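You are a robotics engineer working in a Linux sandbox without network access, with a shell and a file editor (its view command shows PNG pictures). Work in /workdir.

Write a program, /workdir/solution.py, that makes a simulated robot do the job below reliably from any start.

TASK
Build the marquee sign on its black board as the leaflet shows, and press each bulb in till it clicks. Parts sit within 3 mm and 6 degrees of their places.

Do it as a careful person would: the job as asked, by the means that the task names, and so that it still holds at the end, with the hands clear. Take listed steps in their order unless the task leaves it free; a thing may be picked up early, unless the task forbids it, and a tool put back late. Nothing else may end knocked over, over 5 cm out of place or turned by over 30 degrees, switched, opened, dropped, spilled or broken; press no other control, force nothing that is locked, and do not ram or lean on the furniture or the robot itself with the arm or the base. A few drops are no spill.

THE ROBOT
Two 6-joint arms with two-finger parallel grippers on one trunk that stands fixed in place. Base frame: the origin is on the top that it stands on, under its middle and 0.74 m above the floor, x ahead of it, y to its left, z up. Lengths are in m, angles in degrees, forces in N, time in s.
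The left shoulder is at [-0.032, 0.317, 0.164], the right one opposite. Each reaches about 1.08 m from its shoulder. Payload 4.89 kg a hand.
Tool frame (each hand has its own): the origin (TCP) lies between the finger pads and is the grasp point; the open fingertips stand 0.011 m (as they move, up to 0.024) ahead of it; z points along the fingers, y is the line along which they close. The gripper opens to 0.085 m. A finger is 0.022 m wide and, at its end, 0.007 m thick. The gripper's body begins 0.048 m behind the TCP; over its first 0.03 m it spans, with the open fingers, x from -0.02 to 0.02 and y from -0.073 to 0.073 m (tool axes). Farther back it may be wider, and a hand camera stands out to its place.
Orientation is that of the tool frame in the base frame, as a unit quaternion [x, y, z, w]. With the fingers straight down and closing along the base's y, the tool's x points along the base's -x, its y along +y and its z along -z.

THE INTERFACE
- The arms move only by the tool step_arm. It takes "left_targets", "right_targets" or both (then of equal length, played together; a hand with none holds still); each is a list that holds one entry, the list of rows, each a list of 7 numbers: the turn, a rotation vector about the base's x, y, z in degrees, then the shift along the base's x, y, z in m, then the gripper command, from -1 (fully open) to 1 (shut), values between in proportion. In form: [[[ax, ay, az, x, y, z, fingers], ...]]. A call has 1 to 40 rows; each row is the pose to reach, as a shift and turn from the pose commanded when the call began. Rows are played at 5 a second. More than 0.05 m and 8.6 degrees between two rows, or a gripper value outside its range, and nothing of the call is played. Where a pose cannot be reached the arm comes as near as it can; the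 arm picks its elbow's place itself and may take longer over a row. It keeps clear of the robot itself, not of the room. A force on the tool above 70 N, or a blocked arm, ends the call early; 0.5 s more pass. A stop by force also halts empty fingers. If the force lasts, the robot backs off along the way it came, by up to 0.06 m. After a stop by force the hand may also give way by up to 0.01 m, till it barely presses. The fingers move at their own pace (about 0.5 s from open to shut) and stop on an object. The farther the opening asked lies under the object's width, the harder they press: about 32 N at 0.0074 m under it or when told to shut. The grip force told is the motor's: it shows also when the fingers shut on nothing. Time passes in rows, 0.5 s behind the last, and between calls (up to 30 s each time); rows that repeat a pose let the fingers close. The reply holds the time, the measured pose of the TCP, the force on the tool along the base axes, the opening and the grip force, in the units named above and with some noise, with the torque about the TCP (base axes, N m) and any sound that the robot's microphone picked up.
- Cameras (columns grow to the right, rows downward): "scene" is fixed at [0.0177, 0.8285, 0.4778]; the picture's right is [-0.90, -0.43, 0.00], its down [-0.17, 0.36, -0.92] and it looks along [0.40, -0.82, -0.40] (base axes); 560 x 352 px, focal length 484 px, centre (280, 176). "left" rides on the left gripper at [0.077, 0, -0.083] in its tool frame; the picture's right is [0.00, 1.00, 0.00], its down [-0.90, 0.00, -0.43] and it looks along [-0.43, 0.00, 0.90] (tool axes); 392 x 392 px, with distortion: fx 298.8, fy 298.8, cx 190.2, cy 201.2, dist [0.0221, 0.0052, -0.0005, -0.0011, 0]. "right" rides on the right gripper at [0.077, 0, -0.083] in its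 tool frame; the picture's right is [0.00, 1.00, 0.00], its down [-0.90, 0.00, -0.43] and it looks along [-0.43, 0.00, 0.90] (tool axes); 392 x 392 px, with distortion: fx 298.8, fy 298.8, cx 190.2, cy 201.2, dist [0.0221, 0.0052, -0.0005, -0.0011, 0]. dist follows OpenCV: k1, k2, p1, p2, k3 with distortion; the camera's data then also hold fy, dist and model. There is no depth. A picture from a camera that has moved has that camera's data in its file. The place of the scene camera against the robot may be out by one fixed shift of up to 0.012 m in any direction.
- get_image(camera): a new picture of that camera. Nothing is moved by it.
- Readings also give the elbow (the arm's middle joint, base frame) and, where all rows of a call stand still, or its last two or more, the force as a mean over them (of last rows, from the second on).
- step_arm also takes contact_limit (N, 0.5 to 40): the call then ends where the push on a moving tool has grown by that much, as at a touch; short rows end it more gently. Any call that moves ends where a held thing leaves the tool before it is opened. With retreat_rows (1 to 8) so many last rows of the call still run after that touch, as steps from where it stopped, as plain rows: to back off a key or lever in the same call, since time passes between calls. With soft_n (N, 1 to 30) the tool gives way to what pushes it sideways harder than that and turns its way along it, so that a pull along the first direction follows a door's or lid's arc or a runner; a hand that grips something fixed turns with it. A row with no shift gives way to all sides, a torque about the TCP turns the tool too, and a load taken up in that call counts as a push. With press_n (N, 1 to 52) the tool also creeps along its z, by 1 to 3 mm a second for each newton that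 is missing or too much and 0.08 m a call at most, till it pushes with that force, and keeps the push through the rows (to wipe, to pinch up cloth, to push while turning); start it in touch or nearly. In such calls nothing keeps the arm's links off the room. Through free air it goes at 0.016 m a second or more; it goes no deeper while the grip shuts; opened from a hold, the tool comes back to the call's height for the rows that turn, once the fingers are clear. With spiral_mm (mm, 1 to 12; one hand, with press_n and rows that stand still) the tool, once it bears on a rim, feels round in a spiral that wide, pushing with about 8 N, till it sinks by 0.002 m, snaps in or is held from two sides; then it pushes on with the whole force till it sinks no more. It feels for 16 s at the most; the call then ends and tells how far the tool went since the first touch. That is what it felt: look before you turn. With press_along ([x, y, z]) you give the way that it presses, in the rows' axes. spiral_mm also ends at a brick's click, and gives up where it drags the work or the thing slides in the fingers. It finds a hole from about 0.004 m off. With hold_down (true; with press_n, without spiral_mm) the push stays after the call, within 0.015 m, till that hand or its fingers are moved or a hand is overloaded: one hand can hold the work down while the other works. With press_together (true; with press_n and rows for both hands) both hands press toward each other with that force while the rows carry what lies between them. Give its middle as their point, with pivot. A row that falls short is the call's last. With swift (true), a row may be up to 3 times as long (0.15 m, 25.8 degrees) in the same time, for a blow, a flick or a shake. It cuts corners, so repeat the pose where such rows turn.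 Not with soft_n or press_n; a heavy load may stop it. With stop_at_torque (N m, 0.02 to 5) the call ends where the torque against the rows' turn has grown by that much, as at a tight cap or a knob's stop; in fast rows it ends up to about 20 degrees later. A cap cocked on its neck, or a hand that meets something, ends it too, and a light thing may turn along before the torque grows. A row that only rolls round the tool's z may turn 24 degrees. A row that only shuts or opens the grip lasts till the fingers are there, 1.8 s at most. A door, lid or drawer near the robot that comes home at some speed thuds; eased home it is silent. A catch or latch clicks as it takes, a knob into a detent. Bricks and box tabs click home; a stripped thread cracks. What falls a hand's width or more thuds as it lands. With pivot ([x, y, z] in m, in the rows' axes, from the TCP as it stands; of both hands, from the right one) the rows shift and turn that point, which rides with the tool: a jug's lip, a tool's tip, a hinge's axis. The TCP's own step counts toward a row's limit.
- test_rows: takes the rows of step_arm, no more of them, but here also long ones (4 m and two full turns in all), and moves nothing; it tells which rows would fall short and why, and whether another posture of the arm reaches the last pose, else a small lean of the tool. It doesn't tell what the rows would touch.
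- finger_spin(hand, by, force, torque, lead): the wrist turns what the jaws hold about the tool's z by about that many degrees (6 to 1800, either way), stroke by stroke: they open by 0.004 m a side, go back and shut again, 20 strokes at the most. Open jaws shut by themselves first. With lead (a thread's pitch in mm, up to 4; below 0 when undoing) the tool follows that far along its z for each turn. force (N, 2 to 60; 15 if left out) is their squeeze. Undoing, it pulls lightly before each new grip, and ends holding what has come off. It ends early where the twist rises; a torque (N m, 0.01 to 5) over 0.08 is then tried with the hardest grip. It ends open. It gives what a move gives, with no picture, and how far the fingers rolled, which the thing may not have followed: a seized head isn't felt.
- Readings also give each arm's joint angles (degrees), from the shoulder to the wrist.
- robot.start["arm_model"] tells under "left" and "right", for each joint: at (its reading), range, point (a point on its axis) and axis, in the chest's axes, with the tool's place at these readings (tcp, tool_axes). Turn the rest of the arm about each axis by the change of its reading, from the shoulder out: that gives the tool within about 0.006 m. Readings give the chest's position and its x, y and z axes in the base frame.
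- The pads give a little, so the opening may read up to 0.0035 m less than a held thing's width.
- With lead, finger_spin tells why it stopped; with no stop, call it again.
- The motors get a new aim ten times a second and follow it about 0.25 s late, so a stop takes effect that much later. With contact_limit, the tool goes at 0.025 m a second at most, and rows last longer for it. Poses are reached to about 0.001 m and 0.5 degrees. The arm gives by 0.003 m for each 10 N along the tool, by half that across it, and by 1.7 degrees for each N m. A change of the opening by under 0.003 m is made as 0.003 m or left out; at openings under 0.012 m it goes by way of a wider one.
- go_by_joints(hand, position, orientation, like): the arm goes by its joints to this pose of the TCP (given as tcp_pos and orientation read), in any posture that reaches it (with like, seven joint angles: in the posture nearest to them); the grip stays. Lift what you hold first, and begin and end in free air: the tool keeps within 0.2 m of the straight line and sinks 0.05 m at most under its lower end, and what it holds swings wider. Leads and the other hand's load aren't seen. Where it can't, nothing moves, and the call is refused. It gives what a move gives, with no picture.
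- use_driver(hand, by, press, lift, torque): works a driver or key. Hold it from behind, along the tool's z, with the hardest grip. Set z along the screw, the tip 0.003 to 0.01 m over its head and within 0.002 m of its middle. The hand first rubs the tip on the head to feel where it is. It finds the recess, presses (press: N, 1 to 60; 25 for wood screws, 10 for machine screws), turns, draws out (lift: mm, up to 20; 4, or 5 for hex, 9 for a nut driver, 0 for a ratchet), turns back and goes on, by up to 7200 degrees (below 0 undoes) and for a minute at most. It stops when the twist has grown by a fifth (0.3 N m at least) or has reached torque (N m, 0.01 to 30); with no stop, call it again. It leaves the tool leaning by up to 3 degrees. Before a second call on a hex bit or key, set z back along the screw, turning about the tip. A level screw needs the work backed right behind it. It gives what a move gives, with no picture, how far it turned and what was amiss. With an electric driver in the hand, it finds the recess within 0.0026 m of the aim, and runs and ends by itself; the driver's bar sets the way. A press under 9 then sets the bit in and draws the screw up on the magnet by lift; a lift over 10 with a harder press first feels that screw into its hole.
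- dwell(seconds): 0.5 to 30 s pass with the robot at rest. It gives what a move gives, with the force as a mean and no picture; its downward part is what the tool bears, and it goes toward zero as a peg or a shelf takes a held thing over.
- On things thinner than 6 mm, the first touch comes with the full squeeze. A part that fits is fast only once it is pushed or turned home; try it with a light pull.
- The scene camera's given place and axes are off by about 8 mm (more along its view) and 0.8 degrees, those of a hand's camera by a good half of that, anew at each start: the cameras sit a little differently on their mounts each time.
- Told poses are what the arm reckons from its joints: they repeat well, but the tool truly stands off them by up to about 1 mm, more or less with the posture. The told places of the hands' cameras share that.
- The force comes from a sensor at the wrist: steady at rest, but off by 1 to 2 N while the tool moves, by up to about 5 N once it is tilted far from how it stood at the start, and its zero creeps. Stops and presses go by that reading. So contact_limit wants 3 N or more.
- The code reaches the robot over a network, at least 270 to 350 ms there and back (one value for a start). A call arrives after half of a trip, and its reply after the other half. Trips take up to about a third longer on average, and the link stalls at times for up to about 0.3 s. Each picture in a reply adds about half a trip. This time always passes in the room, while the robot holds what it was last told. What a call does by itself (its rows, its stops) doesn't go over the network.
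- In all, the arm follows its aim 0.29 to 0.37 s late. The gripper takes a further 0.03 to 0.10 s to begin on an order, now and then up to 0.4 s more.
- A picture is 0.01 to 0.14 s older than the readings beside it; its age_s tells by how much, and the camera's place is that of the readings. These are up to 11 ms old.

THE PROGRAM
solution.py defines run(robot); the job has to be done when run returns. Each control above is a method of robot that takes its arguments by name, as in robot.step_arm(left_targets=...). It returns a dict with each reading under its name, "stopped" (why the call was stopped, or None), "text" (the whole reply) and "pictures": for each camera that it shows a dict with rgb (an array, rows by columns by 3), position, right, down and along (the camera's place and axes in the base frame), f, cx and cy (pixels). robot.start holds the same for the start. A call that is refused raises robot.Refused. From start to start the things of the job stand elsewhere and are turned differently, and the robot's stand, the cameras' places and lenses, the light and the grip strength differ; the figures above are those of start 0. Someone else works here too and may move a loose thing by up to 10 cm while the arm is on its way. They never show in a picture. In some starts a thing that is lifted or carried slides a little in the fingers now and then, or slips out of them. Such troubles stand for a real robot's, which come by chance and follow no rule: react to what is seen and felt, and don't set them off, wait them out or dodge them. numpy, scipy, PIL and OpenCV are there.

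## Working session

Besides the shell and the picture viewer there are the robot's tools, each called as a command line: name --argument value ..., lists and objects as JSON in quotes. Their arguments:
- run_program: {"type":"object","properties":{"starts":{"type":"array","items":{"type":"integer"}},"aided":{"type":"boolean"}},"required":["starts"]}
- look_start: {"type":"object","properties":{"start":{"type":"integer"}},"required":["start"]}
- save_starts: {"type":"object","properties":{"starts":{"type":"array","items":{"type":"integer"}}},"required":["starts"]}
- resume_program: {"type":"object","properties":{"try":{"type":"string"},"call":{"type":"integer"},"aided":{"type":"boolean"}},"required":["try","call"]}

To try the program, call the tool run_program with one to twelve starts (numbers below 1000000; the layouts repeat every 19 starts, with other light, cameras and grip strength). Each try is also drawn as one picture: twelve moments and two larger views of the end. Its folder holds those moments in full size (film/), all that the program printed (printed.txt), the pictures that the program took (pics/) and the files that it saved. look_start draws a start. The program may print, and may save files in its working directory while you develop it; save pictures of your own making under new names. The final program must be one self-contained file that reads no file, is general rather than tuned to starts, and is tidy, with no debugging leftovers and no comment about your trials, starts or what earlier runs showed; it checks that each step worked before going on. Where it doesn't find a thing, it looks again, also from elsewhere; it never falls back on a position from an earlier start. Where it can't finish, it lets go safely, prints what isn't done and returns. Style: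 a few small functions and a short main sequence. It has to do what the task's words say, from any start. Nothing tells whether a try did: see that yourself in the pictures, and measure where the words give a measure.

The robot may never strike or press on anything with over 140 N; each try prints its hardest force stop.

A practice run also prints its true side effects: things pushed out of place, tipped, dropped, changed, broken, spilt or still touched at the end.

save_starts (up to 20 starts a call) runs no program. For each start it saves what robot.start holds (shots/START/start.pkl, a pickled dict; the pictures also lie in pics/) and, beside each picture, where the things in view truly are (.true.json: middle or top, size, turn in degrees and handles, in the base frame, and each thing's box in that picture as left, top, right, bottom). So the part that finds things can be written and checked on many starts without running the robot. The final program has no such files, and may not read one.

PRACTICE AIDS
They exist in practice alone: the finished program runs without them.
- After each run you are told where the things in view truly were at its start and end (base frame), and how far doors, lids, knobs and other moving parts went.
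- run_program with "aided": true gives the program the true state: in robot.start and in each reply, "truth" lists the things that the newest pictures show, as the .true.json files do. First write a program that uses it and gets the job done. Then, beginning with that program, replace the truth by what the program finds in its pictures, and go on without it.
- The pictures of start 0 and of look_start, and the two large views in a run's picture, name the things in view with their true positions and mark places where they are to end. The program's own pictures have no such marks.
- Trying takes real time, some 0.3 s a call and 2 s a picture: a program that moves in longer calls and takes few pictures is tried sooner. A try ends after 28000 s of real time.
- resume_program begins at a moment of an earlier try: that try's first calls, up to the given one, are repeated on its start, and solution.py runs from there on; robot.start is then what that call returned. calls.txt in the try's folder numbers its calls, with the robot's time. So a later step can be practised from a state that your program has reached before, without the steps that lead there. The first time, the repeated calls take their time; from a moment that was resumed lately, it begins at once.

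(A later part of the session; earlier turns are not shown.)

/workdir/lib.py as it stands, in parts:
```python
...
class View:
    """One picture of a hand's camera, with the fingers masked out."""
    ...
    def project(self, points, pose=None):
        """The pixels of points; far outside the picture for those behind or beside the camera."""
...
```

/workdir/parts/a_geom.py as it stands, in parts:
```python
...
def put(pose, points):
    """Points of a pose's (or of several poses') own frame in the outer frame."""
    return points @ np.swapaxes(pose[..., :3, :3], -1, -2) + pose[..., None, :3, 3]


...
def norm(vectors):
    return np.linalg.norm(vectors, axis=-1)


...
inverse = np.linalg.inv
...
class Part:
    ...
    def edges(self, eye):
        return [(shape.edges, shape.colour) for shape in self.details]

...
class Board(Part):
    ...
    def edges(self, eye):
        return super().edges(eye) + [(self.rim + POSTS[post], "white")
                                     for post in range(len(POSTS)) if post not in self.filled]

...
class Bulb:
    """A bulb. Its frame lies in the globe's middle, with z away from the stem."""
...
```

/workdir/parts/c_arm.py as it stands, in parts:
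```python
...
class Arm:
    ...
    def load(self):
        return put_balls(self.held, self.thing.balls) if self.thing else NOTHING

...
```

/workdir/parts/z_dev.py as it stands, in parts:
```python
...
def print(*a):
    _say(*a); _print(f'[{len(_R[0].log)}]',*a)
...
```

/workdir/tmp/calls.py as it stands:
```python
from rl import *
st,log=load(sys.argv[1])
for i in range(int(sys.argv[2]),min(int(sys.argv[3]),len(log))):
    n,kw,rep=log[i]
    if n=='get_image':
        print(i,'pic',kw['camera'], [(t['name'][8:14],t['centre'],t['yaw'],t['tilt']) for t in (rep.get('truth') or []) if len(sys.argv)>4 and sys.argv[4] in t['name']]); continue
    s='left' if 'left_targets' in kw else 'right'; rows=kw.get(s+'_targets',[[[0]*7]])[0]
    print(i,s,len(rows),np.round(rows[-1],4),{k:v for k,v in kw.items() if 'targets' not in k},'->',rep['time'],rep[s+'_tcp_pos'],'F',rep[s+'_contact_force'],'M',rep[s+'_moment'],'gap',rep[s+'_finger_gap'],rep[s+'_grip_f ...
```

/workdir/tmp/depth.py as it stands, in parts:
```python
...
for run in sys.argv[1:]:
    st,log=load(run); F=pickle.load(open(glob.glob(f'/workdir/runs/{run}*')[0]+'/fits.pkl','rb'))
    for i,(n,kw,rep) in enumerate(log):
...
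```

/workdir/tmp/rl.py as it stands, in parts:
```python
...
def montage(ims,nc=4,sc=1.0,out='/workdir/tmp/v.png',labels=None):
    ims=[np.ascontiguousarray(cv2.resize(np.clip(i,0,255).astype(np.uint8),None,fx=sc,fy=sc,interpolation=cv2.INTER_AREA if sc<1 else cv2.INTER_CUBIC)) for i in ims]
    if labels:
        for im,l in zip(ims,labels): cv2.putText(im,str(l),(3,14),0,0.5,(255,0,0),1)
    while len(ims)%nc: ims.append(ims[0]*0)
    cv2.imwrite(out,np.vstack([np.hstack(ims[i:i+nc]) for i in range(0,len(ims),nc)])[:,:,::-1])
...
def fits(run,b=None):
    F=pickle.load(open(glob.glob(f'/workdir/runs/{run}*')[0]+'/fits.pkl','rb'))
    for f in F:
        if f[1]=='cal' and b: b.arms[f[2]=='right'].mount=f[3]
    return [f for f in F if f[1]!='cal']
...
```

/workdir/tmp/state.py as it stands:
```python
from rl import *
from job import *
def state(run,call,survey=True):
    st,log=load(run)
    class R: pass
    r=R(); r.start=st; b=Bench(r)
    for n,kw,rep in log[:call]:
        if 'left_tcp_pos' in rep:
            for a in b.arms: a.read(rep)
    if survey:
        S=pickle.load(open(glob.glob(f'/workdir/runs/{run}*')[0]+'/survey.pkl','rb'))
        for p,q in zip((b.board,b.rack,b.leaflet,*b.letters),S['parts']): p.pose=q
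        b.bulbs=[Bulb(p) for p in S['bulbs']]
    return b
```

run_program --starts '[100,101,104,105,0,106,107,108]' --aided true

```text
start 100: the program ran to its end; ended at 1003 s after 381 calls; force stops 0; side effects: none; picture: runs/015_start100/film.png
truly, at the start (base frame, m): marquee board middle [0.269, 0.092, 0.019], turned 164.0 degrees; marquee letter middle [0.396, 0.324, 0.021], turned -89.0 degrees; marquee letter middle [0.242, 0.322, 0.021], turned -89.0 degrees; marquee letter middle [0.442, 0.511, 0.018], turned -119.0 degrees; globe bulb middle [0.264, -0.176, 0.027], turned -90.0 degrees; globe bulb middle [0.211, -0.146, 0.011], turned 126.0 degrees; globe bulb middle [0.264, -0.292, 0.027], turned -90.0 degrees; globe bulb middle [0.259, -0.119, 0.011], turned -174.0 degrees; globe bulb middle [0.322, -0.234, 0.027], turned -90.0 degrees; globe bulb middle [0.322, -0.292, 0.027], turned -90.0 degrees; globe bulb middle [0.488, -0.182, 0.011], turned -11.0 degrees; globe bulb middle [0.483, -0.272, 0.011], turned 170.0 degrees; globe bulb middle [0.38, -0.292, 0.027], turned -90.0 degrees; globe bulb middle [0.464, -0.08, 0.011], turned 1.0 degrees; globe bulb middle [0.368, -0.124, 0.011], turned 87.0 degrees; globe bulb middle [0.496, -0.305, 0.011], turned -21.0 degrees
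truly, at the end (base frame, m): marquee board middle [0.269, 0.093, 0.019], turned 164.0 degrees; marquee letter middle [0.376, 0.062, 0.026], turned 164.0 degrees; marquee letter middle [0.269, 0.092, 0.026], turned 164.0 degrees; marquee letter middle [0.163, 0.123, 0.026], turned 164.0 degrees; globe bulb middle [0.35, 0.097, 0.046], turned -57.0 degrees; globe bulb middle [0.283, 0.139, 0.046], turned -150.0 degrees; globe bulb middle [0.394, 0.007, 0.046], turned -50.0 degrees; globe bulb middle [0.335, 0.045, 0.046], turned -51.0 degrees; globe bulb middle [0.302, 0.083, 0.046], turned -32.0 degrees; globe bulb middle [0.15, 0.077, 0.046], turned 179.0 degrees; globe bulb middle [0.42, 0.098, 0.047], turned -36.0 degrees; globe bulb middle [0.237, 0.102, 0.046], turned 119.0 degrees; globe bulb middle [0.196, 0.114, 0.046], turned -18.0 degrees; globe bulb middle [0.177, 0.17, 0.046], turned 147.0 degrees; marquee parts board middle [0.317, 0.386, 0.006], turned -89.0 degrees; marquee fittings board middle [0.35, -0.235, 0.009], turned -90.0 degrees
[216] Trouble: the stem did not find its post.
[378] The sign is built.
cpu 84 calls 381 pics 94

start 101: the program ran to its end; ended at 2045 s after 688 calls; force stops 0; side effects: none; picture: runs/015_start101/film.png
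truly, at the start (base frame, m): marquee board middle [0.3, 0.044, 0.019], turned 167.0 degrees; marquee letter middle [0.399, 0.342, 0.021], turned 94.0 degrees; marquee letter middle [0.422, 0.5, 0.021], turned -84.0 degrees; globe bulb middle [0.228, -0.115, 0.011], turned 92.0 degrees; globe bulb middle [0.288, -0.117, 0.011], turned 45.0 degrees; globe bulb middle [0.264, -0.292, 0.027], turned -90.0 degrees; globe bulb middle [0.322, -0.176, 0.027], turned -90.0 degrees; globe bulb middle [0.322, -0.234, 0.027], turned -90.0 degrees; globe bulb middle [0.21, -0.35, 0.011], turned 87.0 degrees; globe bulb middle [0.481, -0.286, 0.011], turned 165.0 degrees; globe bulb middle [0.438, -0.118, 0.011], turned -99.0 degrees; globe bulb middle [0.349, -0.364, 0.011], turned 142.0 degrees; globe bulb middle [0.534, -0.2, 0.011], turned -53.0 degrees; globe bulb middle [0.347, -0.122, 0.011], turned 58.0 degrees; globe bulb middle [0.483, -0.328, 0.011], turned 13.0 degrees; marquee leaflet middle [0.606, 0.096, 0.133], turned -91.0 degrees
truly, at the end (base frame, m): marquee board middle [0.301, 0.044, 0.019], turned 167.0 degrees; marquee letter middle [0.407, 0.02, 0.026], turned 167.0 degrees; marquee letter middle [0.301, 0.045, 0.026], turned -13.0 degrees; marquee letter middle [0.193, 0.069, 0.026], turned 167.0 degrees; globe bulb middle [0.268, 0.052, 0.046], turned 76.0 degrees; globe bulb middle [0.43, -0.034, 0.046], turned -24.0 degrees; globe bulb middle [0.451, 0.058, 0.046], turned -47.0 degrees; globe bulb middle [0.369, 0.001, 0.046], turned -62.0 degrees; globe bulb middle [0.311, 0.091, 0.046], turned 122.0 degrees; globe bulb middle [0.481, -0.285, 0.011], turned 165.0 degrees; globe bulb middle [0.29, -0.003, 0.046], turned -175.0 degrees;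 globe bulb middle [0.381, 0.053, 0.046], turned 37.0 degrees; globe bulb middle [0.333, 0.037, 0.046], turned 100.0 degrees; marquee leaflet middle [0.606, 0.096, 0.133], turned -91.0 degrees; marquee parts board middle [0.305, 0.406, 0.006], turned -78.0 degrees; marquee fittings board middle [0.351, -0.234, 0.009], turned -90.0 degrees
[44] Trouble: no hand can take the purple letter.
[158] Trouble: the bulb did not click.
[285] Trouble: the bulb does not show in the hand as it should.
[323] Trouble: the stem did not find its post.
[444] Trouble: no bulb is to be found where a hand can take it.
[479] Trouble: no bulb is to be found where a hand can take it.
[514] Trouble: no bulb is to be found where a hand can take it.
[549] Trouble: no bulb is to be found where a hand can take it.
[584] Trouble: no bulb is to be found where a hand can take it.
[617] Trouble: no bulb is to be found where a hand can take it.
[652] Trouble: no bulb is to be found where a hand can take it.
[687] Trouble: no bulb is to be found where a hand can take it.
[687] Not done, as one step failed again and again: 0 letters and 1 bulbs are left.
cpu 502 calls 688 pics 226

start 104: the program ran to its end; ended at 1030 s after 389 calls; force stops 0; side effects: none; picture: runs/015_start104/film.png
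truly, at the start (base frame, m): marquee board middle [0.27, 0.131, 0.019], turned 13.0 degrees; marquee letter middle [0.406, 0.392, 0.021], turned -82.0 degrees; marquee letter middle [0.231, 0.404, 0.021], turned 142.0 degrees; marquee letter middle [0.417, 0.568, 0.021], turned -78.0 degrees; globe bulb middle [0.304, -0.066, 0.011], turned 86.0 degrees; globe bulb middle [0.264, -0.184, 0.027], turned -90.0 degrees; globe bulb middle [0.207, -0.279, 0.011], turned 53.0 degrees; globe bulb middle [0.355, -0.071, 0.011], turned 40.0 degrees; globe bulb middle [0.322, -0.184, 0.027], turned -90.0 degrees; globe bulb middle [0.475, -0.291, 0.011], turned 83.0 degrees; globe bulb middle [0.473, -0.045, 0.011], turned 23.0 degrees; globe bulb middle [0.214, -0.102, 0.011], turned 161.0 degrees; globe bulb middle [0.32, -0.287, 0.011], turned 93.0 degrees; globe bulb middle [0.438, -0.126, 0.027], turned -90.0 degrees; globe bulb middle [0.523, -0.206, 0.011], turned -20.0 degrees; globe bulb middle [0.438, -0.242, 0.027], turned -90.0 degrees
truly, at the end (base frame, m): marquee board middle [0.257, 0.116, 0.019], turned 12.0 degrees; marquee letter middle [0.15, 0.094, 0.026], turned 12.0 degrees; marquee letter middle [0.258, 0.116, 0.026], turned -168.0 degrees; marquee letter middle [0.365, 0.138, 0.026], turned 12.0 degrees; globe bulb middle [0.355, 0.185, 0.046], turned 131.0 degrees; globe bulb middle [0.126, 0.041, 0.046], turned -48.0 degrees; globe bulb middle [0.332, 0.131, 0.046], turned 116.0 degrees; globe bulb middle [0.375, 0.09, 0.046], turned 118.0 degrees; globe bulb middle [0.188, 0.074, 0.046], turned -73.0 degrees; globe bulb middle [0.267, 0.068, 0.047], turned 75.0 degrees; globe bulb middle [0.248, 0.163, 0.046], turned 162.0 degrees; globe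 bulb middle [0.398, 0.144, 0.046], turned -139.0 degrees; globe bulb middle [0.29, 0.122, 0.046], turned -168.0 degrees; globe bulb middle [0.107, 0.133, 0.046], turned -69.0 degrees; globe bulb middle [0.225, 0.109, 0.046], turned -2.0 degrees; globe bulb middle [0.177, 0.127, 0.046], turned 7.0 degrees
[358] Trouble: the board is no longer where it was.
[387] The sign is built.
cpu 89 calls 389 pics 97

start 105: the program ran to its end; ended at 960 s after 350 calls; force stops 0; side effects: none; picture: runs/015_start105/film.png
truly, at the start (base frame, m): marquee board middle [0.35, 0.07, 0.019], turned -90.0 degrees; marquee letter middle [0.406, 0.35, 0.021], turned -88.0 degrees; marquee letter middle [0.238, 0.318, 0.021], turned 91.0 degrees; marquee letter middle [0.461, 0.529, 0.018], turned 74.0 degrees; globe bulb middle [0.491, -0.16, 0.011], turned -26.0 degrees; globe bulb middle [0.284, -0.126, 0.011], turned 67.0 degrees; globe bulb middle [0.264, -0.292, 0.027], turned -90.0 degrees; globe bulb middle [0.367, -0.129, 0.011], turned -131.0 degrees; globe bulb middle [0.322, -0.234, 0.027], turned -90.0 degrees; globe bulb middle [0.298, -0.376, 0.011], turned 98.0 degrees; globe bulb middle [0.38, -0.176, 0.027], turned -90.0 degrees; globe bulb middle [0.38, -0.234, 0.027], turned -90.0 degrees; globe bulb middle [0.38, -0.292, 0.027], turned -90.0 degrees; globe bulb middle [0.461, -0.122, 0.011], turned 150.0 degrees; globe bulb middle [0.525, -0.253, 0.011], turned -35.0 degrees; globe bulb middle [0.438, -0.292, 0.027], turned -90.0 degrees
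truly, at the end (base frame, m): marquee board middle [0.35, 0.07, 0.019], turned -90.0 degrees; marquee letter middle [0.35, 0.18, 0.026], turned -90.0 degrees; marquee letter middle [0.35, 0.07, 0.026], turned 90.0 degrees; marquee letter middle [0.35, -0.04, 0.026], turned 90.0 degrees; globe bulb middle [0.35, -0.073, 0.046], turned -90.0 degrees; globe bulb middle [0.399, -0.04, 0.046], turned 60.0 degrees; globe bulb middle [0.303, 0.214, 0.046], turned -26.0 degrees; globe bulb middle [0.302, -0.04, 0.046], turned 123.0 degrees; globe bulb middle [0.397, 0.214, 0.046], turned -19.0 degrees; globe bulb middle [0.302, 0.07, 0.046], turned -165.0 degrees; globe bulb middle [0.323, 0.147, 0.046], turned -66.0 degrees; globe bulb middle [0.377, 0.147, 0.046], turned -14.0 degrees; globe bulb middle [0.35, 0.104, 0.046], turned -20.0 degrees; globe bulb middle [0.35, -0.006, 0.046], turned 177.0 degrees; globe bulb middle [0.35, 0.037, 0.046], turned -14.0 degrees; globe bulb middle [0.399, 0.07, 0.046], turned -26.0 degrees
[283] Trouble: the fingers did not get hold of the bulb.
[347] The sign is built.
cpu 88 calls 350 pics 90

start 0: the program ran to its end; ended at 732 s after 288 calls; force stops 0; side effects: none; picture: runs/015_start0/film.png
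truly, at the start (base frame, m): marquee board middle [0.279, -0.029, 0.019], turned -123.0 degrees; marquee letter middle [0.43, 0.253, 0.021], turned -92.0 degrees; marquee letter middle [0.2, 0.309, 0.019], turned -15.0 degrees; marquee letter middle [0.505, 0.388, 0.021], turned 72.0 degrees; globe bulb middle [0.245, -0.274, 0.027], turned -89.0 degrees; globe bulb middle [0.246, -0.332, 0.027], turned -89.0 degrees; globe bulb middle [0.246, -0.39, 0.027], turned -89.0 degrees; globe bulb middle [0.303, -0.273, 0.027], turned -89.0 degrees; globe bulb middle [0.304, -0.331, 0.027], turned -89.0 degrees; globe bulb middle [0.304, -0.389, 0.027], turned -89.0 degrees; globe bulb middle [0.361, -0.273, 0.027], turned -89.0 degrees; globe bulb middle [0.362, -0.331, 0.027], turned -89.0 degrees; globe bulb middle [0.362, -0.389, 0.027], turned -89.0 degrees; globe bulb middle [0.419, -0.272, 0.027], turned -89.0 degrees; globe bulb middle [0.487, -0.249, 0.011], turned -167.0 degrees; globe bulb middle [0.42, -0.388, 0.027], turned -89.0 degrees
truly, at the end (base frame, m): marquee board middle [0.279, -0.029, 0.019], turned -123.0 degrees; marquee letter middle [0.339, 0.064, 0.026], turned -123.0 degrees; marquee letter middle [0.279, -0.029, 0.026], turned -123.0 degrees; marquee letter middle [0.219, -0.122, 0.026], turned -123.0 degrees; globe bulb middle [0.317, 0.117, 0.046], turned -34.0 degrees; globe bulb middle [0.32, -0.055, 0.046], turned -43.0 degrees; globe bulb middle [0.298, 0.05, 0.046], turned -9.0 degrees; globe bulb middle [0.179, -0.095, 0.046], turned -72.0 degrees; globe bulb middle [0.396, 0.067, 0.046], turned -11.0 degrees; globe bulb middle [0.343, 0.021, 0.046], turned -37.0 degrees; globe bulb middle [0.297, -0.001, 0.046], turned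 3.0 degrees; marquee parts board middle [0.355, 0.319, 0.006], turned -92.0 degrees; marquee fittings board middle [0.332, -0.332, 0.009], turned -89.0 degrees
[286] The sign is built.
cpu 46 calls 288 pics 77

start 106: the program ran to its end; ended at 958 s after 359 calls; force stops 0; side effects: none; picture: runs/015_start106/film.png
truly, at the start (base frame, m): marquee board middle [0.35, 0.02, 0.019], turned -90.0 degrees; marquee letter middle [0.426, 0.275, 0.021], turned -91.0 degrees; marquee letter middle [0.221, 0.348, 0.021], turned 8.0 degrees; marquee letter middle [0.402, 0.427, 0.021], turned -139.0 degrees; globe bulb middle [0.236, -0.142, 0.011], turned -66.0 degrees; globe bulb middle [0.264, -0.284, 0.027], turned -90.0 degrees; globe bulb middle [0.264, -0.342, 0.027], turned -90.0 degrees; globe bulb middle [0.322, -0.226, 0.027], turned -90.0 degrees; globe bulb middle [0.322, -0.284, 0.027], turned -90.0 degrees; globe bulb middle [0.322, -0.342, 0.027], turned -90.0 degrees; globe bulb middle [0.275, -0.176, 0.011], turned 84.0 degrees; globe bulb middle [0.513, -0.249, 0.011], turned 157.0 degrees; globe bulb middle [0.302, -0.415, 0.011], turned -139.0 degrees; globe bulb middle [0.46, -0.147, 0.011], turned 76.0 degrees; globe bulb middle [0.236, -0.184, 0.011], turned -89.0 degrees; globe bulb middle [0.438, -0.342, 0.027], turned -90.0 degrees
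truly, at the end (base frame, m): marquee board middle [0.35, 0.02, 0.019], turned -90.0 degrees; marquee letter middle [0.35, 0.13, 0.026], turned -90.0 degrees; marquee letter middle [0.35, 0.02, 0.026], turned -90.0 degrees; marquee letter middle [0.35, -0.09, 0.026], turned -90.0 degrees; globe bulb middle [0.399, -0.09, 0.046], turned -110.0 degrees; globe bulb middle [0.35, 0.054, 0.046], turned -77.0 degrees; globe bulb middle [0.397, 0.164, 0.046], turned -9.0 degrees; globe bulb middle [0.323, 0.097, 0.046], turned -38.0 degrees; globe bulb middle [0.377, 0.097, 0.046], turned -69.0 degrees; globe bulb middle [0.399, 0.02, 0.046], turned -66.0 degrees; globe bulb middle [0.35, -0.123, 0.046], turned 40.0 degrees; globe bulb middle [0.35, -0.056, 0.046], turned 168.0 degrees; globe bulb middle [0.302, 0.02, 0.046], turned 151.0 degrees; globe bulb middle [0.35, -0.013, 0.046], turned 77.0 degrees; globe bulb middle [0.302, -0.09, 0.046], turned -120.0 degrees; globe bulb middle [0.303, 0.164, 0.046], turned 11.0 degrees
[356] The sign is built.
cpu 88 calls 359 pics 88

start 107: the program ran to its end; ended at 919 s after 339 calls; force stops 0; side effects: none; picture: runs/015_start107/film.png
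truly, at the start (base frame, m): marquee board middle [0.276, 0.069, 0.019], turned 11.0 degrees; marquee letter middle [0.412, 0.269, 0.021], turned -94.0 degrees; marquee letter middle [0.162, 0.28, 0.017], turned -163.0 degrees; marquee letter middle [0.476, 0.416, 0.021], turned -154.0 degrees; globe bulb middle [0.225, -0.162, 0.011], turned 55.0 degrees; globe bulb middle [0.264, -0.284, 0.027], turned -90.0 degrees; globe bulb middle [0.264, -0.342, 0.027], turned -90.0 degrees; globe bulb middle [0.296, -0.134, 0.011], turned 37.0 degrees; globe bulb middle [0.271, -0.173, 0.011], turned 69.0 degrees; globe bulb middle [0.29, -0.416, 0.011], turned 152.0 degrees; globe bulb middle [0.38, -0.226, 0.027], turned -90.0 degrees; globe bulb middle [0.446, -0.154, 0.011], turned 176.0 degrees; globe bulb middle [0.429, -0.407, 0.011], turned -135.0 degrees; globe bulb middle [0.438, -0.226, 0.027], turned -90.0 degrees; globe bulb middle [0.438, -0.284, 0.027], turned -90.0 degrees; globe bulb middle [0.438, -0.342, 0.027], turned -90.0 degrees
truly, at the end (base frame, m): marquee board middle [0.276, 0.069, 0.019], turned 11.0 degrees; marquee letter middle [0.168, 0.049, 0.026], turned 11.0 degrees; marquee letter middle [0.276, 0.069, 0.026], turned -170.0 degrees; marquee letter middle [0.384, 0.089, 0.026], turned -169.0 degrees; globe bulb middle [0.393, 0.042, 0.046], turned 60.0 degrees; globe bulb middle [0.144, -0.004, 0.046], turned -125.0 degrees; globe bulb middle [0.126, 0.089, 0.046], turned -50.0 degrees; globe bulb middle [0.351, 0.083, 0.046], turned 114.0 degrees; globe bulb middle [0.417, 0.096, 0.046], turned 82.0 degrees; globe bulb middle [0.285, 0.021, 0.046], turned -169.0 degrees; globe bulb middle [0.196, 0.081, 0.046], turned -86.0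 degrees; globe bulb middle [0.309, 0.075, 0.046], turned -151.0 degrees; globe bulb middle [0.375, 0.137, 0.046], turned 111.0 degrees; globe bulb middle [0.267, 0.117, 0.046], turned -86.0 degrees; globe bulb middle [0.243, 0.063, 0.046], turned -85.0 degrees; globe bulb middle [0.206, 0.028, 0.046], turned -63.0 degrees
[337] The sign is built.
cpu 70 calls 339 pics 87

start 108: the program ran to its end; ended at 2084 s after 751 calls; force stops 0; side effects: none; picture: runs/015_start108/film.png
truly, at the start (base frame, m): marquee board middle [0.261, -0.013, 0.019], turned 21.0 degrees; marquee letter middle [0.419, 0.235, 0.021], turned -89.0 degrees; globe bulb middle [0.264, -0.276, 0.027], turned -90.0 degrees; globe bulb middle [0.38, -0.276, 0.027], turned 120.0 degrees; globe bulb middle [0.264, -0.392, 0.027], turned -90.0 degrees; globe bulb middle [0.251, -0.209, 0.011], turned -178.0 degrees; globe bulb middle [0.213, -0.294, 0.011], turned 160.0 degrees; globe bulb middle [0.41, -0.44, 0.011], turned 105.0 degrees; globe bulb middle [0.489, -0.355, 0.011], turned -175.0 degrees; globe bulb middle [0.342, -0.196, 0.011], turned 19.0 degrees; globe bulb middle [0.306, -0.45, 0.011], turned -119.0 degrees; globe bulb middle [0.428, -0.214, 0.011], turned 62.0 degrees; globe bulb middle [0.297, -0.191, 0.011], turned 82.0 degrees; globe bulb middle [0.564, -0.379, 0.011], turned 114.0 degrees; marquee leaflet middle [0.6, -0.07, 0.133], turned -93.0 degrees; marquee fittings board middle [0.351, -0.334, 0.009], turned -90.0 degrees
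truly, at the end (base frame, m): marquee board middle [0.261, -0.013, 0.019], turned 21.0 degrees; marquee letter middle [0.159, -0.053, 0.026], turned 22.0 degrees; marquee letter middle [0.261, -0.013, 0.026], turned -158.0 degrees; marquee letter middle [0.364, 0.027, 0.026], turned -158.0 degrees; globe bulb middle [0.18, -0.016, 0.046], turned -84.0 degrees; globe bulb middle [0.145, -0.109, 0.046], turned 166.0 degrees; globe bulb middle [0.11, -0.022, 0.046], turned 121.0 degrees; globe bulb middle [0.243, 0.032, 0.046], turned 139.0 degrees; globe bulb middle [0.332, 0.015, 0.047], turned 94.0 degrees; globe bulb middle [0.402, -0.363, 0.029], turned 90.0 degrees; globe bulb middle [0.279, -0.058, 0.046], turned -153.0 degrees; globe bulb middle [0.199, -0.066, 0.047], turned 37.0 degrees; globe bulb middle [0.345, 0.072, 0.046], turned 141.0 degrees; globe bulb middle [0.381, -0.018, 0.046], turned 79.0 degrees; globe bulb middle [0.23, -0.025, 0.046], turned 174.0 degrees; globe bulb middle [0.292, -0.001, 0.046], turned -173.0 degrees
[221] Trouble: there is no place to look from.
[227] Trouble: there is no place to look from.
[590] Trouble: no bulb is to be found where a hand can take it.
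, in take
    match = refit(thing, thing.pose, [view, bench.look(arm)], thing.play, (6, 4, 3, 2))
                                            ~~~~~~~~~~^^^^^
  File "solution.py", line 771, in look
    return View(self.robot.get_image(camera=arm.side)["pictures"][arm.side], arm)
                ~~~~~~~~~~~~~~~~~~~~^^^^^^^^^^^^^^^^^
  File "solution.py", line 1277, in f
    if len(s.log)>750: raise RuntimeError('dev cap')
                       ^^^^^^^^^^^^^^^^^^^^^^^^^^^^^
RuntimeError: dev cap

cpu 317 calls 751 pics 165
```

```bash
cd /workdir; t(){ grep -B$3 -A${4:-1} -m1 "$2" runs/$1/trace.txt | cut -c1-150; echo; }; t 015_start100 "Trouble: the stem" 13; t 015_start101 "did not click" 12 6; t 015_start101 "does not show" 5 4;  t 015_start101 "the stem did" 12; t 015_start105 "did not get hold" 4; grep "take bulb [lr]\|let_go\|set_bulb\|Trouble" runs/015_start108/trace.txt | sed -n '30,44p' | cut -c1-130
```

```text
[188] let_go [ 0.4099 -0.2063  0.0297] [28.3 81.8 -1.6] gap 0.0424
[192]    track rack share 0.98 n 131 moved [-0.3  0.2 -0. ] [ 0. -0. -0.]
[192] take bulb right ease 0.0046 w 0.0256 sp 0.012 at [ 0.4103 -0.2054  0.0302] [29.6 82.  -0. ] known 6
[194]    take bulb share 0.85 n 73 moved [ 0.4 -0.2 -0.1] [ 0.1 -0.  -0.5]
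[199]    bring bulb share 0.99 n 54 moved [ 1.3 -1.9 -0.8] [ 0.4 -1.5 -0. ]
[199]    bring board share 0.91 n 196 moved [ 0.2  0.  -0.1] [ 0.1  0.  -0.1]
[201]    bring bulb share 0.98 n 55 moved [-0.2 -0.   0.1] [ 0.1 -0.2 -0. ]
[201]    bring board share 0.74 n 155 moved [-0.2 -0.   0.1] [0.1 0.1 0. ]
[203]    press 12  from 11.4 to 11.4 lateral [0.7 0.2] gap 0.024 clicked False
[206]    press 12  from 11.6 to 11.4 lateral [-0.7  2.5] gap 0.024 clicked False
[209]    press 12  from 11.7 to 11.5 lateral [ 0.9 -3. ] gap 0.024 clicked False
[212]    press 12  from 11.6 to 11.5 lateral [-0.9  5.9] gap 0.024 clicked False
[215]    press 12  from 11.6 to 11.5 lateral [ 1.2 -5.2] gap 0.024 clicked False
[216] Trouble: the stem did not find its post.
[216] recover 

[135] take bulb right ease 0.0044 w 0.0256 sp 0.012 at [ 0.5272 -0.2052  0.0122] [-143.6   82.     0. ] known 9
[142]    take bulb share 0.91 n 73 moved [-1.  -2.1  0.1] [-0.2  0.1 -0.3]
[148]    bring bulb share 0.77 n 56 moved [ 0.9 -0.6 -3.6] [ 0.4 -0.7 -0. ]
[148]    bring board share 0.83 n 177 moved [ 0.4 -0.5 -0.8] [ 0.1 -0.2 -0.3]
[150]    bring bulb share 0.70 n 55 moved [ 0.  -0.6 -0.3] [-0.   0.1 -0. ]
[150]    bring board share 0.82 n 166 moved [-0.1 -0.4 -0.9] [ 0.1 -0.2  0. ]
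[152]    press 12  from 10.3 to 4.7 lateral [ 0.5 -0.3] gap 0.0251 clicked False
[153]    press 19  from 4.7 to 4.1 lateral [0.1 0.3] gap 0.0251 clicked False
[154]    press 23  from 4.1 to 3.9 lateral [0.1 0.7] gap 0.0251 clicked False
[155]    press 21  from 3.9 to 3.9 lateral [-0.1  0.2] gap 0.0251 clicked False
[156]    press 21  from 3.9 to 3.7 lateral [-0.3  0.6] gap 0.0251 clicked False
[156] let_go [0.3811 0.0532 0.0582] [-58.   -0.3   0.6] gap 0.0251
[158] Trouble: the bulb did not click.
[158] recover 
[160]    track board share 0.98 n 468 moved [-0.6 -0.7 -0.3] [ 0.  -0.  -0.2]
[162]    track rack share 0.98 n 196 moved [ 3.2 -1.1 -0.5] [-0.   0.  -0.6]
[162] set_bulb 3
[162] push_on_globe 3
[165]    press 30  from 5.4 to 4.0 lateral [2.  1.5] gap 0.0 clicked False

[278]    take bulb share 0.67 n 72 moved [ 0.1  0.2 -0.1] [-0.   0.   0.2]
[283]    bring bulb share 0.40 n 55 moved [-1.   0.7  0.1] [ 0.2 -0.1  0. ]
[283]    bring board share 0.95 n 207 moved [-0.3  0.  -0.1] [-0.1 -0.1 -0. ]
[285]    bring bulb share 0.39 n 54 moved [-0.8  0.1 -0.2] [ 0.3 -0.1  0. ]
[285]    bring board share 0.87 n 207 moved [ 0.2 -0.  -0.5] [-0.  -0.1 -0. ]
[285] Trouble: the bulb does not show in the hand as it should.
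[285] recover 
[286] lay_down left
[288] let_go [ 0.2925 -0.2045  0.0306] [27.9 82.  -2.4] gap 0.0248
[292]    track board share 0.94 n 354 moved [-0.1  0.3 -0. ] [ 0.  -0.   0.1]

[315]    SHORT ed as far as the arm can: row 2 (row 2: the arm would meet the robot's body; short by 0.004 m and 3.0 degrees)
[316]    SHORT ched as far as the arm can: row 1 (row 1: the arm would meet the robot's body; short by 0.0 m and 0.0 degrees)
[316]    press 12  from 24.3 to 23.4 lateral [-1.1 -1.3] gap 0.0248 clicked False
[317]    SHORT ed as far as the arm can: row 1 (row 1: the arm would meet the robot's body; short by 0.008 m and 6.0 degrees)
[318]    SHORT ed as far as the arm can: row 2 (row 2: the arm would meet the robot's body; short by 0.005 m and 3.0 degrees)
[319]    SHORT ched as far as the arm can: row 1 (row 1: the arm would meet the robot's body; short by 0.0 m and 0.0 degrees)
[319]    press 12  from 23.5 to 22.4 lateral [-1.3 -1.2] gap 0.0248 clicked False
[320]    SHORT ed as far as the arm can: row 1 (row 1: the arm would meet the robot's body; short by 0.009 m and 6.0 degrees)
[321]    SHORT ed as far as the arm can: row 2 (row 2: the arm would meet the robot's body; short by 0.004 m and 3.0 degrees)
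[322]    SHORT ched as far as the arm can: row 1 (row 1: the arm would meet the robot's body; short by 0.0 m and 0.0 degrees)
[322]    press 12  from 22.4 to 21.5 lateral [-1.1 -1. ] gap 0.0248 clicked False
[323]    SHORT ed as far as the arm can: row 1 (row 1: the arm would meet the robot's body; short by 0.008 m and 6.0 degrees)
[323] Trouble: the stem did not find its post.
[323] recover 

[275] set_bulb 10
[277]    track rack share 0.98 n 66 moved [-0.8 -1.3 -0. ] [ 0.  0. -0.]
[277] take bulb right ease 0.0055 w 0.0390 sp 0.012 at [ 0.4877 -0.1684  0.0122] [-116.2   82.    -0. ] known 2
[279]    take bulb share 0.72 n 71 moved [0.3 0.3 0.1] [ 0.1 -0.   0.2]
[283] Trouble: the fingers did not get hold of the bulb.
[283] recover 

[221] take bulb left ease 0.0043 w 0.0256 sp 0.012 at [ 0.41   -0.3053  0.0302] [60.5 82.  -0. ] known 5
[221] Trouble: there is no place to look from.
[225] set_bulb 7
[227] take bulb left ease 0.0026 w 0.0256 sp 0.012 at [ 0.4099 -0.3052  0.0302] [60.6 82.   0. ] known 5
[227] Trouble: there is no place to look from.
[231] set_bulb 7
[233] take bulb right ease 0.0055 w 0.0250 sp 0.012 at [ 0.4099 -0.3055  0.0302] [60.2 82.   0. ] known 5
[240] let_go [ 0.3509 -0.3047  0.0296] [60.7 82.   0.7] gap 0.0248
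[244] take bulb right ease 0.0048 w 0.0256 sp 0.012 at [ 0.3511 -0.305   0.0302] [59.5 82.   0. ] known 5
[256] let_go [ 0.2921 -0.0012  0.0545] [96.8 -0.5  0.2] gap 0.0251
[258] set_bulb 8
[260] take bulb left ease 0.0052 w 0.0430 sp 0.012 at [ 0.2154 -0.286   0.0121] [71.4 82.  -0. ] known 4
[272] let_go [ 0.2931 -0.3044  0.0298] [61.6 82.1  1.2] gap 0.0428
[276] take bulb left ease 0.0045 w 0.0256 sp 0.012 at [ 0.2932 -0.3044  0.0301] [59.9 82.  -0. ] known 4
[289] let_go [0.3317 0.015  0.054 ] [6.1 0.1 0.3] gap 0.0251
```

```bash
cd /workdir; t(){ grep -B$3 -A${4:-1} -m1 "$2" runs/$1/trace.txt | cut -c1-150; echo; }; t 015_start101 "push_on_globe 3" 0 7; t 015_start101 "SHORT" 6 2;  grep "take bulb [lr]\|let_go\|set_bulb\|Trouble" runs/015_start108/trace.txt | sed -n '45,62p' | cut -c1-130; cd tmp; python3 calls.py 015_start101 150 170 | grep -v pic | cut -c1-190; python3 calls.py 015_start105 279 283 | cut -c1-200
```

```text
[162] push_on_globe 3
[165]    press 30  from 5.4 to 4.0 lateral [2.  1.5] gap 0.0 clicked False
[166]    stop:  | heard snap
[166]    press 30  from 4.0 to -0.6 lateral [ 0.2 -2.1] gap 0.0 clicked True
[167] set_bulb 4
[169]    track rack share 0.96 n 72 moved [0.6 1.3 0. ] [-0. -0.  0.]
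[169] take bulb right ease 0.0046 w 0.0256 sp 0.012 at [ 0.4852 -0.3376  0.0122] [-71.  82.  -0.] known 8
[171]    take bulb share 0.86 n 73 moved [ 0.2 -0.2 -0.1] [-0.1 -0.   0.2]

[296] take bulb left ease 0.0047 w 0.0256 sp 0.012 at [ 0.2925 -0.2042  0.0302] [28.1 82.  -0. ] known 4
[298]    take bulb share 0.64 n 72 moved [-0.1  0.3 -0. ] [-0.1 -0.   0.4]
[303]    bring bulb share 0.60 n 55 moved [-0.7  1.  -0.1] [ 4.7 -2.4 -0. ]
[303]    bring board share 0.93 n 235 moved [ 0.5 -0.3 -0.3] [-0.1 -0.1 -0.1]
[305]    bring bulb share 0.76 n 47 moved [-0.1  0.1 -0.3] [ 9.3 -5.1  0. ]
[305]    bring board share 0.80 n 214 moved [ 0.1  0.2 -0.4] [-0.1 -0.1 -0. ]
[306]    SHORT ed as far as the arm can: row 5 (row 5: the arm would meet the robot's body; short by 0.004 m and 3.0 degrees)
[307]    bring bulb share 0.85 n 46 moved [-0.4  0.   0.1] [ 0.9 -0.5 -0. ]
[307]    bring board share 0.78 n 222 moved [-0.4  0.  -0.4] [-0.1 -0.1  0.1]

[291] set_bulb 9
[293] take bulb right ease 0.0052 w 0.0070 sp 0.012 at [ 0.2985 -0.4464  0.0121] [150.4  82.    0. ] known 3
[300] let_go [ 0.4085 -0.304   0.0296] [-90.9  82.   -1. ] gap 0.0081
[304] take bulb right ease 0.0046 w 0.0256 sp 0.012 at [ 0.4075 -0.3043  0.0301] [-90.2  82.    0. ] known 3
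[319] let_go [0.3457 0.0727 0.0538] [51.7 -0.7 -0.1] gap 0.0251
[321] set_bulb 10
[323] take bulb right ease 0.0056 w 0.0430 sp 0.012 at [ 0.4349 -0.2182  0.0121] [-26.4  82.    0. ] known 2
[330] let_go [ 0.4095 -0.3057  0.0304] [-29.1  81.9   0.9] gap 0.0425
[334] take bulb right ease 0.0047 w 0.0256 sp 0.012 at [ 0.4097 -0.3057  0.0301] [-29.9  82.    0. ] known 2
[346] let_go [ 0.3806 -0.0179  0.0548] [-8.4 -0.3 -0.3] gap 0.0251
[348] set_bulb 11
[350] take bulb right ease 0.0055 w 0.0430 sp 0.012 at [ 0.4183 -0.4382  0.0121] [15.1 82.   0. ] known 1
[357] let_go [ 0.4087 -0.3632  0.0298] [ 1.1 81.8  0.7] gap 0.0428
[361] take bulb right ease 0.0054 w 0.0250 sp 0.012 at [ 0.4074 -0.3632  0.03  ] [ 0. 82.  0.] known 1
[368] let_go [ 0.4095 -0.3636  0.0301] [ 2.4 81.9  2.2] gap 0.0251
[372] take bulb right ease 0.0055 w 0.0250 sp 0.012 at [ 0.4096 -0.364   0.0302] [ 0.3 82.   0. ] known 1
[379] let_go [ 0.4098 -0.363   0.0292] [ 0.  81.9 -0.3] gap 0.0251
[383] take bulb right ease 0.0055 w 0.0250 sp 0.012 at [ 0.4094 -0.3632  0.0302] [ 1.1 82.  -0. ] known 1
150 right 7 [ 0.1813  0.105  -0.1627 -0.      0.     -0.0148  1.    ] {'contact_limit': 4} -> 403.4 [0.3748, 0.0649, 0.0807] F [0.9, -1.9, -1.0] M [0.09, 0.04, -0.01] gap 0.0251 37.9 stopped
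151 right 9 [0. 0. 0. 0. 0. 0. 1.] {'press_n': 12, 'press_along': [0, 0, -1]} -> 406.2 [0.375, 0.0647, 0.0751] F [-1.4, -5.4, 11.4] M [-0.1, 0.02, -0.02] gap 0.0251 37.5  
152 right 9 [ 0.3702  0.2901 -0.0185 -0.0005  0.0003  0.      1.    ] {'press_n': 19, 'press_along': [0, 0, -1]} -> 408.9 [0.3746, 0.0653, 0.0745] F [0.8, -8.3, 18.0] M [-0.2, 0.07, -0.07] g
153 right 9 [ 0.0155 -0.052   0.0628 -0.0001 -0.0003  0.      1.    ] {'press_n': 23, 'press_along': [0, 0, -1]} -> 411.6 [0.3746, 0.0657, 0.0743] F [-2.1, -7.6, 22.9] M [-0.26, 0.11, -0.1] 
154 right 9 [ 0.1111 -0.105   0.0926  0.0007 -0.002   0.      1.    ] {'press_n': 21, 'press_along': [0, 0, -1]} -> 414.4 [0.3744, 0.0652, 0.0743] F [-1.2, -1.3, 19.4] M [-0.02, 0.06, -0.04]
155 right 9 [-0.3413 -0.0184 -0.0626 -0.0008  0.0012  0.      1.    ] {'press_n': 21, 'press_along': [0, 0, -1]} -> 417.1 [0.3742, 0.0656, 0.0741] F [-1.3, -4.7, 19.2] M [-0.32, -0.02, -0.07
156 right 4 [0.     0.     0.     0.     0.     0.     0.1741] {} -> 419.5 [0.3742, 0.0655, 0.0741] F [0.8, -0.7, -1.2] M [0.03, 0.07, -0.06] gap 0.0351 0.0  
157 right 2 [ 0.      0.      0.     -0.0105  0.0171  0.0286  0.1741] {} -> 420.8 [0.3634, 0.0816, 0.0942] F [0.2, -1.7, -1.9] M [0.09, -0.05, 0.01] gap 0.0351 0.1  
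158 right 17 [ 62.8445   0.6658 -56.0765  -0.0795  -0.0672   0.1447  -1.    ] {} -> 425.7 [0.2841, 0.0147, 0.2391] F [-1.8, 2.5, -1.5] M [-0.26, -0.29, -0.17] gap 0.0853 0.2  
160 right 11 [  0.045   -0.3371 -40.3166   0.0308  -0.2602   0.0008  -1.    ] {} -> 429.9 [0.3147, -0.2455, 0.2396] F [-1.5, 2.4, -1.7] M [-0.29, -0.28, -0.19] gap 0.0853 0.1  
162 right 14 [-19.7755  17.7896  55.8632   0.0661   0.2972  -0.1031   1.    ] {} -> 436.1 [0.3807, 0.0521, 0.1367] F [-0.8, 0.6, -0.8] M [-0.07, -0.11, 0.0] gap 0.0 30.6  
163 right 17 [-0.0525  0.2508  0.0219  0.0001 -0.0004 -0.0492  1.    ] {'contact_limit': 4} -> 439.8 [0.3811, 0.0513, 0.0969] F [-0.4, 0.3, 0.0] M [-0.07, -0.05, 0.02] gap 0.0 30.6 stopped i
164 right 9 [-0.2696 -0.2136  0.1117 -0.0003  0.0004  0.      1.    ] {'press_n': 30, 'press_along': [0, 0, -1]} -> 442.6 [0.3828, 0.0532, 0.0955] F [-1.2, 0.6, 29.0] M [-0.11, 0.0, 0.04] ga
165 right 9 [-0.1237  0.3408  0.1117 -0.0024 -0.0034  0.      1.    ] {'press_n': 30, 'press_along': [0, 0, -1]} -> 445.3 [0.381, 0.0496, 0.0909] F [-0.1, 1.3, 30.1] M [-0.13, -0.04, 0.03] g
166 right 3 [-0.322   0.0373 -0.3001 -0.0002  0.0021  0.0456  1.    ] {} -> 446.9 [0.3777, 0.05, 0.1228] F [-0.2, 1.5, -1.6] M [-0.2, -0.01, 0.01] gap 0.0 30.5  
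167 right 15 [ 20.1886 -18.324  -55.6374   0.0762  -0.3999   0.001   -1.    ] {} -> 451.9 [0.4538, -0.3499, 0.1234] F [-1.5, 1.6, -1.3] M [-0.2, -0.25, -0.14] gap 0.0853 0.1  
169 right 18 [ 21.4748 -10.3544  87.9042   0.0454  -0.0284  -0.0664   0.1153] {} -> 458.4 [0.5, -0.3783, 0.0574] F [-2.4, 4.6, -1.9] M [-0.29, -0.21, -0.04] gap 0.0375 0.2  
279 right 18 [ 0.1253 -0.2572  0.4647  0.0004 -0.0001 -0.045  -0.2   ] {'contact_limit': 5} -> 761.0 [0.4911, -0.1612, 0.0261] F [-0.3, -0.5, 0.6] M [0.08, -0.04, 0.04] gap 0.0512 0.2  
280 right 4 [0. 0. 0. 0. 0. 0. 1.] {} -> 763.2 [0.4911, -0.1612, 0.0262] F [-0.4, -0.5, 0.4] M [0.08, -0.07, 0.04] gap 0.0248 42.1  
281 right 4 [ 0.   0.   0.   0.   0.   0.  -0.2] {} -> 765.3 [0.4911, -0.1612, 0.0261] F [-0.5, -0.6, 0.3] M [0.09, -0.08, 0.04] gap 0.0508 0.2  
282 right 3 [-0.0051  0.1978 -0.455   0.0004 -0.      0.0456 -0.2   ] {} -> 766.9 [0.4916, -0.1611, 0.0718] F [-0.4, -0.4, -0.3] M [0.06, -0.04, 0.01] gap 0.0508 0.0  
```

```bash
cd /workdir/tmp; cat > see.py <<'E'
"""see.py run:call ... -> zoomed pictures with the fitted outlines and the nearest true bulb"""
from state import *
ims=[]
for arg in sys.argv[1:]:
    run,call=arg.split(':'); call=int(call)
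    b=state(run,call,survey=False); st,log=load(run)
    F=pickle.load(open(glob.glob(f'/workdir/runs/{run}*')[0]+'/fits.pkl','rb'))
    n,kw,rep=log[call-1]; a=b.arms[kw['camera']=='right']
    for f in F:
        if f[1]=='cal' and f[2]==a.side: a.mount=f[3]
    v=View(rep['pictures'][a.side],a); S=3; im=cv2.resize(rep['pictures'][a.side]['rgb'],None,fx=S,fy=S,interpolation=cv2.INTER_CUBIC)
    c=(196,196)
    for f in F:
        if f[0]==call and f[2]=='bulb':
            u=Bulb(f[4]); u.upright=u.upright and f[1]=='take'
            for pose,col in ((f[3],(0,0,255)),(f[4],(255,0,0))):
                for e,_ in u.edges((inverse(pose)@v.pose)[:3,3]):
                    for p in v.project(put(pose,e[:,0])): cv2.circle(im,tuple(((p+0.5)*S-0.5).round().astype(int)),1,col,-1)
            c=v.project(put(f[4],np.array([[0,0,-0.01]])))[0]
            mid=put(f[4],np.array([[0,0,-0.0086]]))[0]
            T=[t for t in rep.get('truth') or [] if 'bulb' in t['name']]
            if T:
                t=min(T,key=lambda t:norm(t['centre']-mid)); print(arg,'fit',mid,'axis',f[4][:3,2],'true',t['centre'],t['tilt'],t['yaw'],'share',round(f[5],2))
    x,y=(np.clip(c,65,327)*S).astype(int); ims.append(im[y-195:y+195,x-195:x+195])
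montage(ims,min(4,len(ims)),0.85)
E
python3 see.py 015_start100:194 015_start100:199 015_start100:201 015_start101:283 015_start101:285 015_start101:303 015_start101:305 015_start101:307; python3 - <<'E'
from state import *
st,log=load('015_start100'); print([ (t['centre'],t['yaw']) for t in log[200][2]['truth'] if 'marquee board' in t['name'] or 'letter' in t['name']])
E
python3 calls.py 015_start100 194 204 | grep -v pic| cut -c1-200; grep "set_bulb" ../runs/015_start100/trace.txt | tr '\n' ' '
```

```text
015_start100:194 fit [ 0.4032 -0.2097  0.0289] axis [0.8648 0.4822 0.1401] true [0.402, -0.209, 0.029] 82 120.0 share 0.85
015_start100:199 fit [0.285  0.1368 0.0959] axis [-0.0261 -0.009   0.9996] true [0.284, 0.138, 0.096] 2 -170.0 share 0.99
015_start100:201 fit [0.2835 0.1378 0.0655] axis [-0.0072 -0.0055  1.    ] true [0.283, 0.139, 0.066] 1 -170.0 share 0.98
015_start101:283 fit [0.2247 0.0616 0.0964] axis [-0.0032 -0.0008  1.    ] true [0.225, 0.064, 0.097] 17 77.0 share 0.4
015_start101:285 fit [0.2246 0.0613 0.0652] axis [-0.005  -0.0061  1.    ] true [0.226, 0.064, 0.066] 17 77.0 share 0.39
015_start101:303 fit [0.225  0.0639 0.0965] axis [-0.0431 -0.0851  0.9954] true [0.226, 0.065, 0.097] 16 66.0 share 0.6
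015_start101:305 fit [0.2264 0.0628 0.0648] axis [-0.0906 -0.1591  0.9831] true [0.226, 0.062, 0.066] 11 65.0 share 0.76
015_start101:307 fit [0.2255 0.062  0.073 ] axis [-0.0531 -0.0894  0.9946] true [0.226, 0.062, 0.074] 5 66.0 share 0.85
[([0.269, 0.092, 0.019], 164.0), ([0.376, 0.062, 0.026], 164.0), ([0.269, 0.092, 0.026], 164.0), ([0.163, 0.123, 0.026], 164.0)]
194 right 18 [ 0.3247  0.0737 -0.7877 -0.0284 -0.0167 -0.0308  0.1153] {'contact_limit': 5} -> 500.7 [0.4192, -0.2013, 0.0437] F [1.4, -0.5, 1.1] M [0.1, 0.02, -0.09] gap 0.0376 0.0  
195 right 4 [0. 0. 0. 0. 0. 0. 1.] {} -> 502.6 [0.4192, -0.2013, 0.0437] F [1.3, -0.4, 1.2] M [0.11, 0.0, -0.08] gap 0.0252 28.8  
196 right 2 [0.   0.   0.   0.   0.   0.03 1.  ] {} -> 503.9 [0.4188, -0.2012, 0.0739] F [0.9, -0.1, 0.6] M [0.03, 0.02, -0.05] gap 0.0252 28.4  
197 right 25 [ 79.5714 -35.0992  60.4758  -0.132    0.3276   0.0425   1.    ] {} -> 510.1 [0.2867, 0.1269, 0.1167] F [-1.6, -0.1, 0.6] M [-0.01, -0.21, -0.09] gap 0.0252 29.1  
199 right 12 [-0.3953  1.522   0.1209 -0.0006  0.0014 -0.0305  1.    ] {'contact_limit': 6} -> 514.0 [0.2858, 0.128, 0.0862] F [-1.7, -0.2, 0.7] M [-0.02, -0.22, -0.14] gap 0.0252 29.5  
201 right 7 [-0.263   0.4723  0.1456  0.0003  0.0004 -0.015   1.    ] {'contact_limit': 4} -> 516.4 [0.2867, 0.1288, 0.0786] F [-2.0, -0.2, 1.4] M [-0.02, -0.27, -0.14] gap 0.024 28.7 stopped in row 5
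202 right 9 [0. 0. 0. 0. 0. 0. 1.] {'press_n': 12, 'press_along': [0, 0, -1]} -> 519.1 [0.2868, 0.1286, 0.0786] F [-4.1, -1.3, 13.5] M [0.06, -0.19, -0.13] gap 0.024 29.1  
203 right 2 [-0.5656 -0.0898 -0.3529 -0.0007 -0.0002  0.0046  1.    ] {} -> 520.4 [0.2863, 0.1282, 0.0788] F [-1.7, -0.3, 1.6] M [0.06, -0.23, -0.13] gap 0.024 29.4  
[83] set_bulb 0 [100] set_bulb 1 [115] set_bulb 2 [131] set_bulb 3 [147] set_bulb 4 [163] set_bulb 5 [179] set_bulb 6 [225] set_bulb 6 [247] set_bulb 7 [267] set_bulb 8 [295] set_bulb 9 [323] set_bulb 10 [351] set_bulb 11 
```

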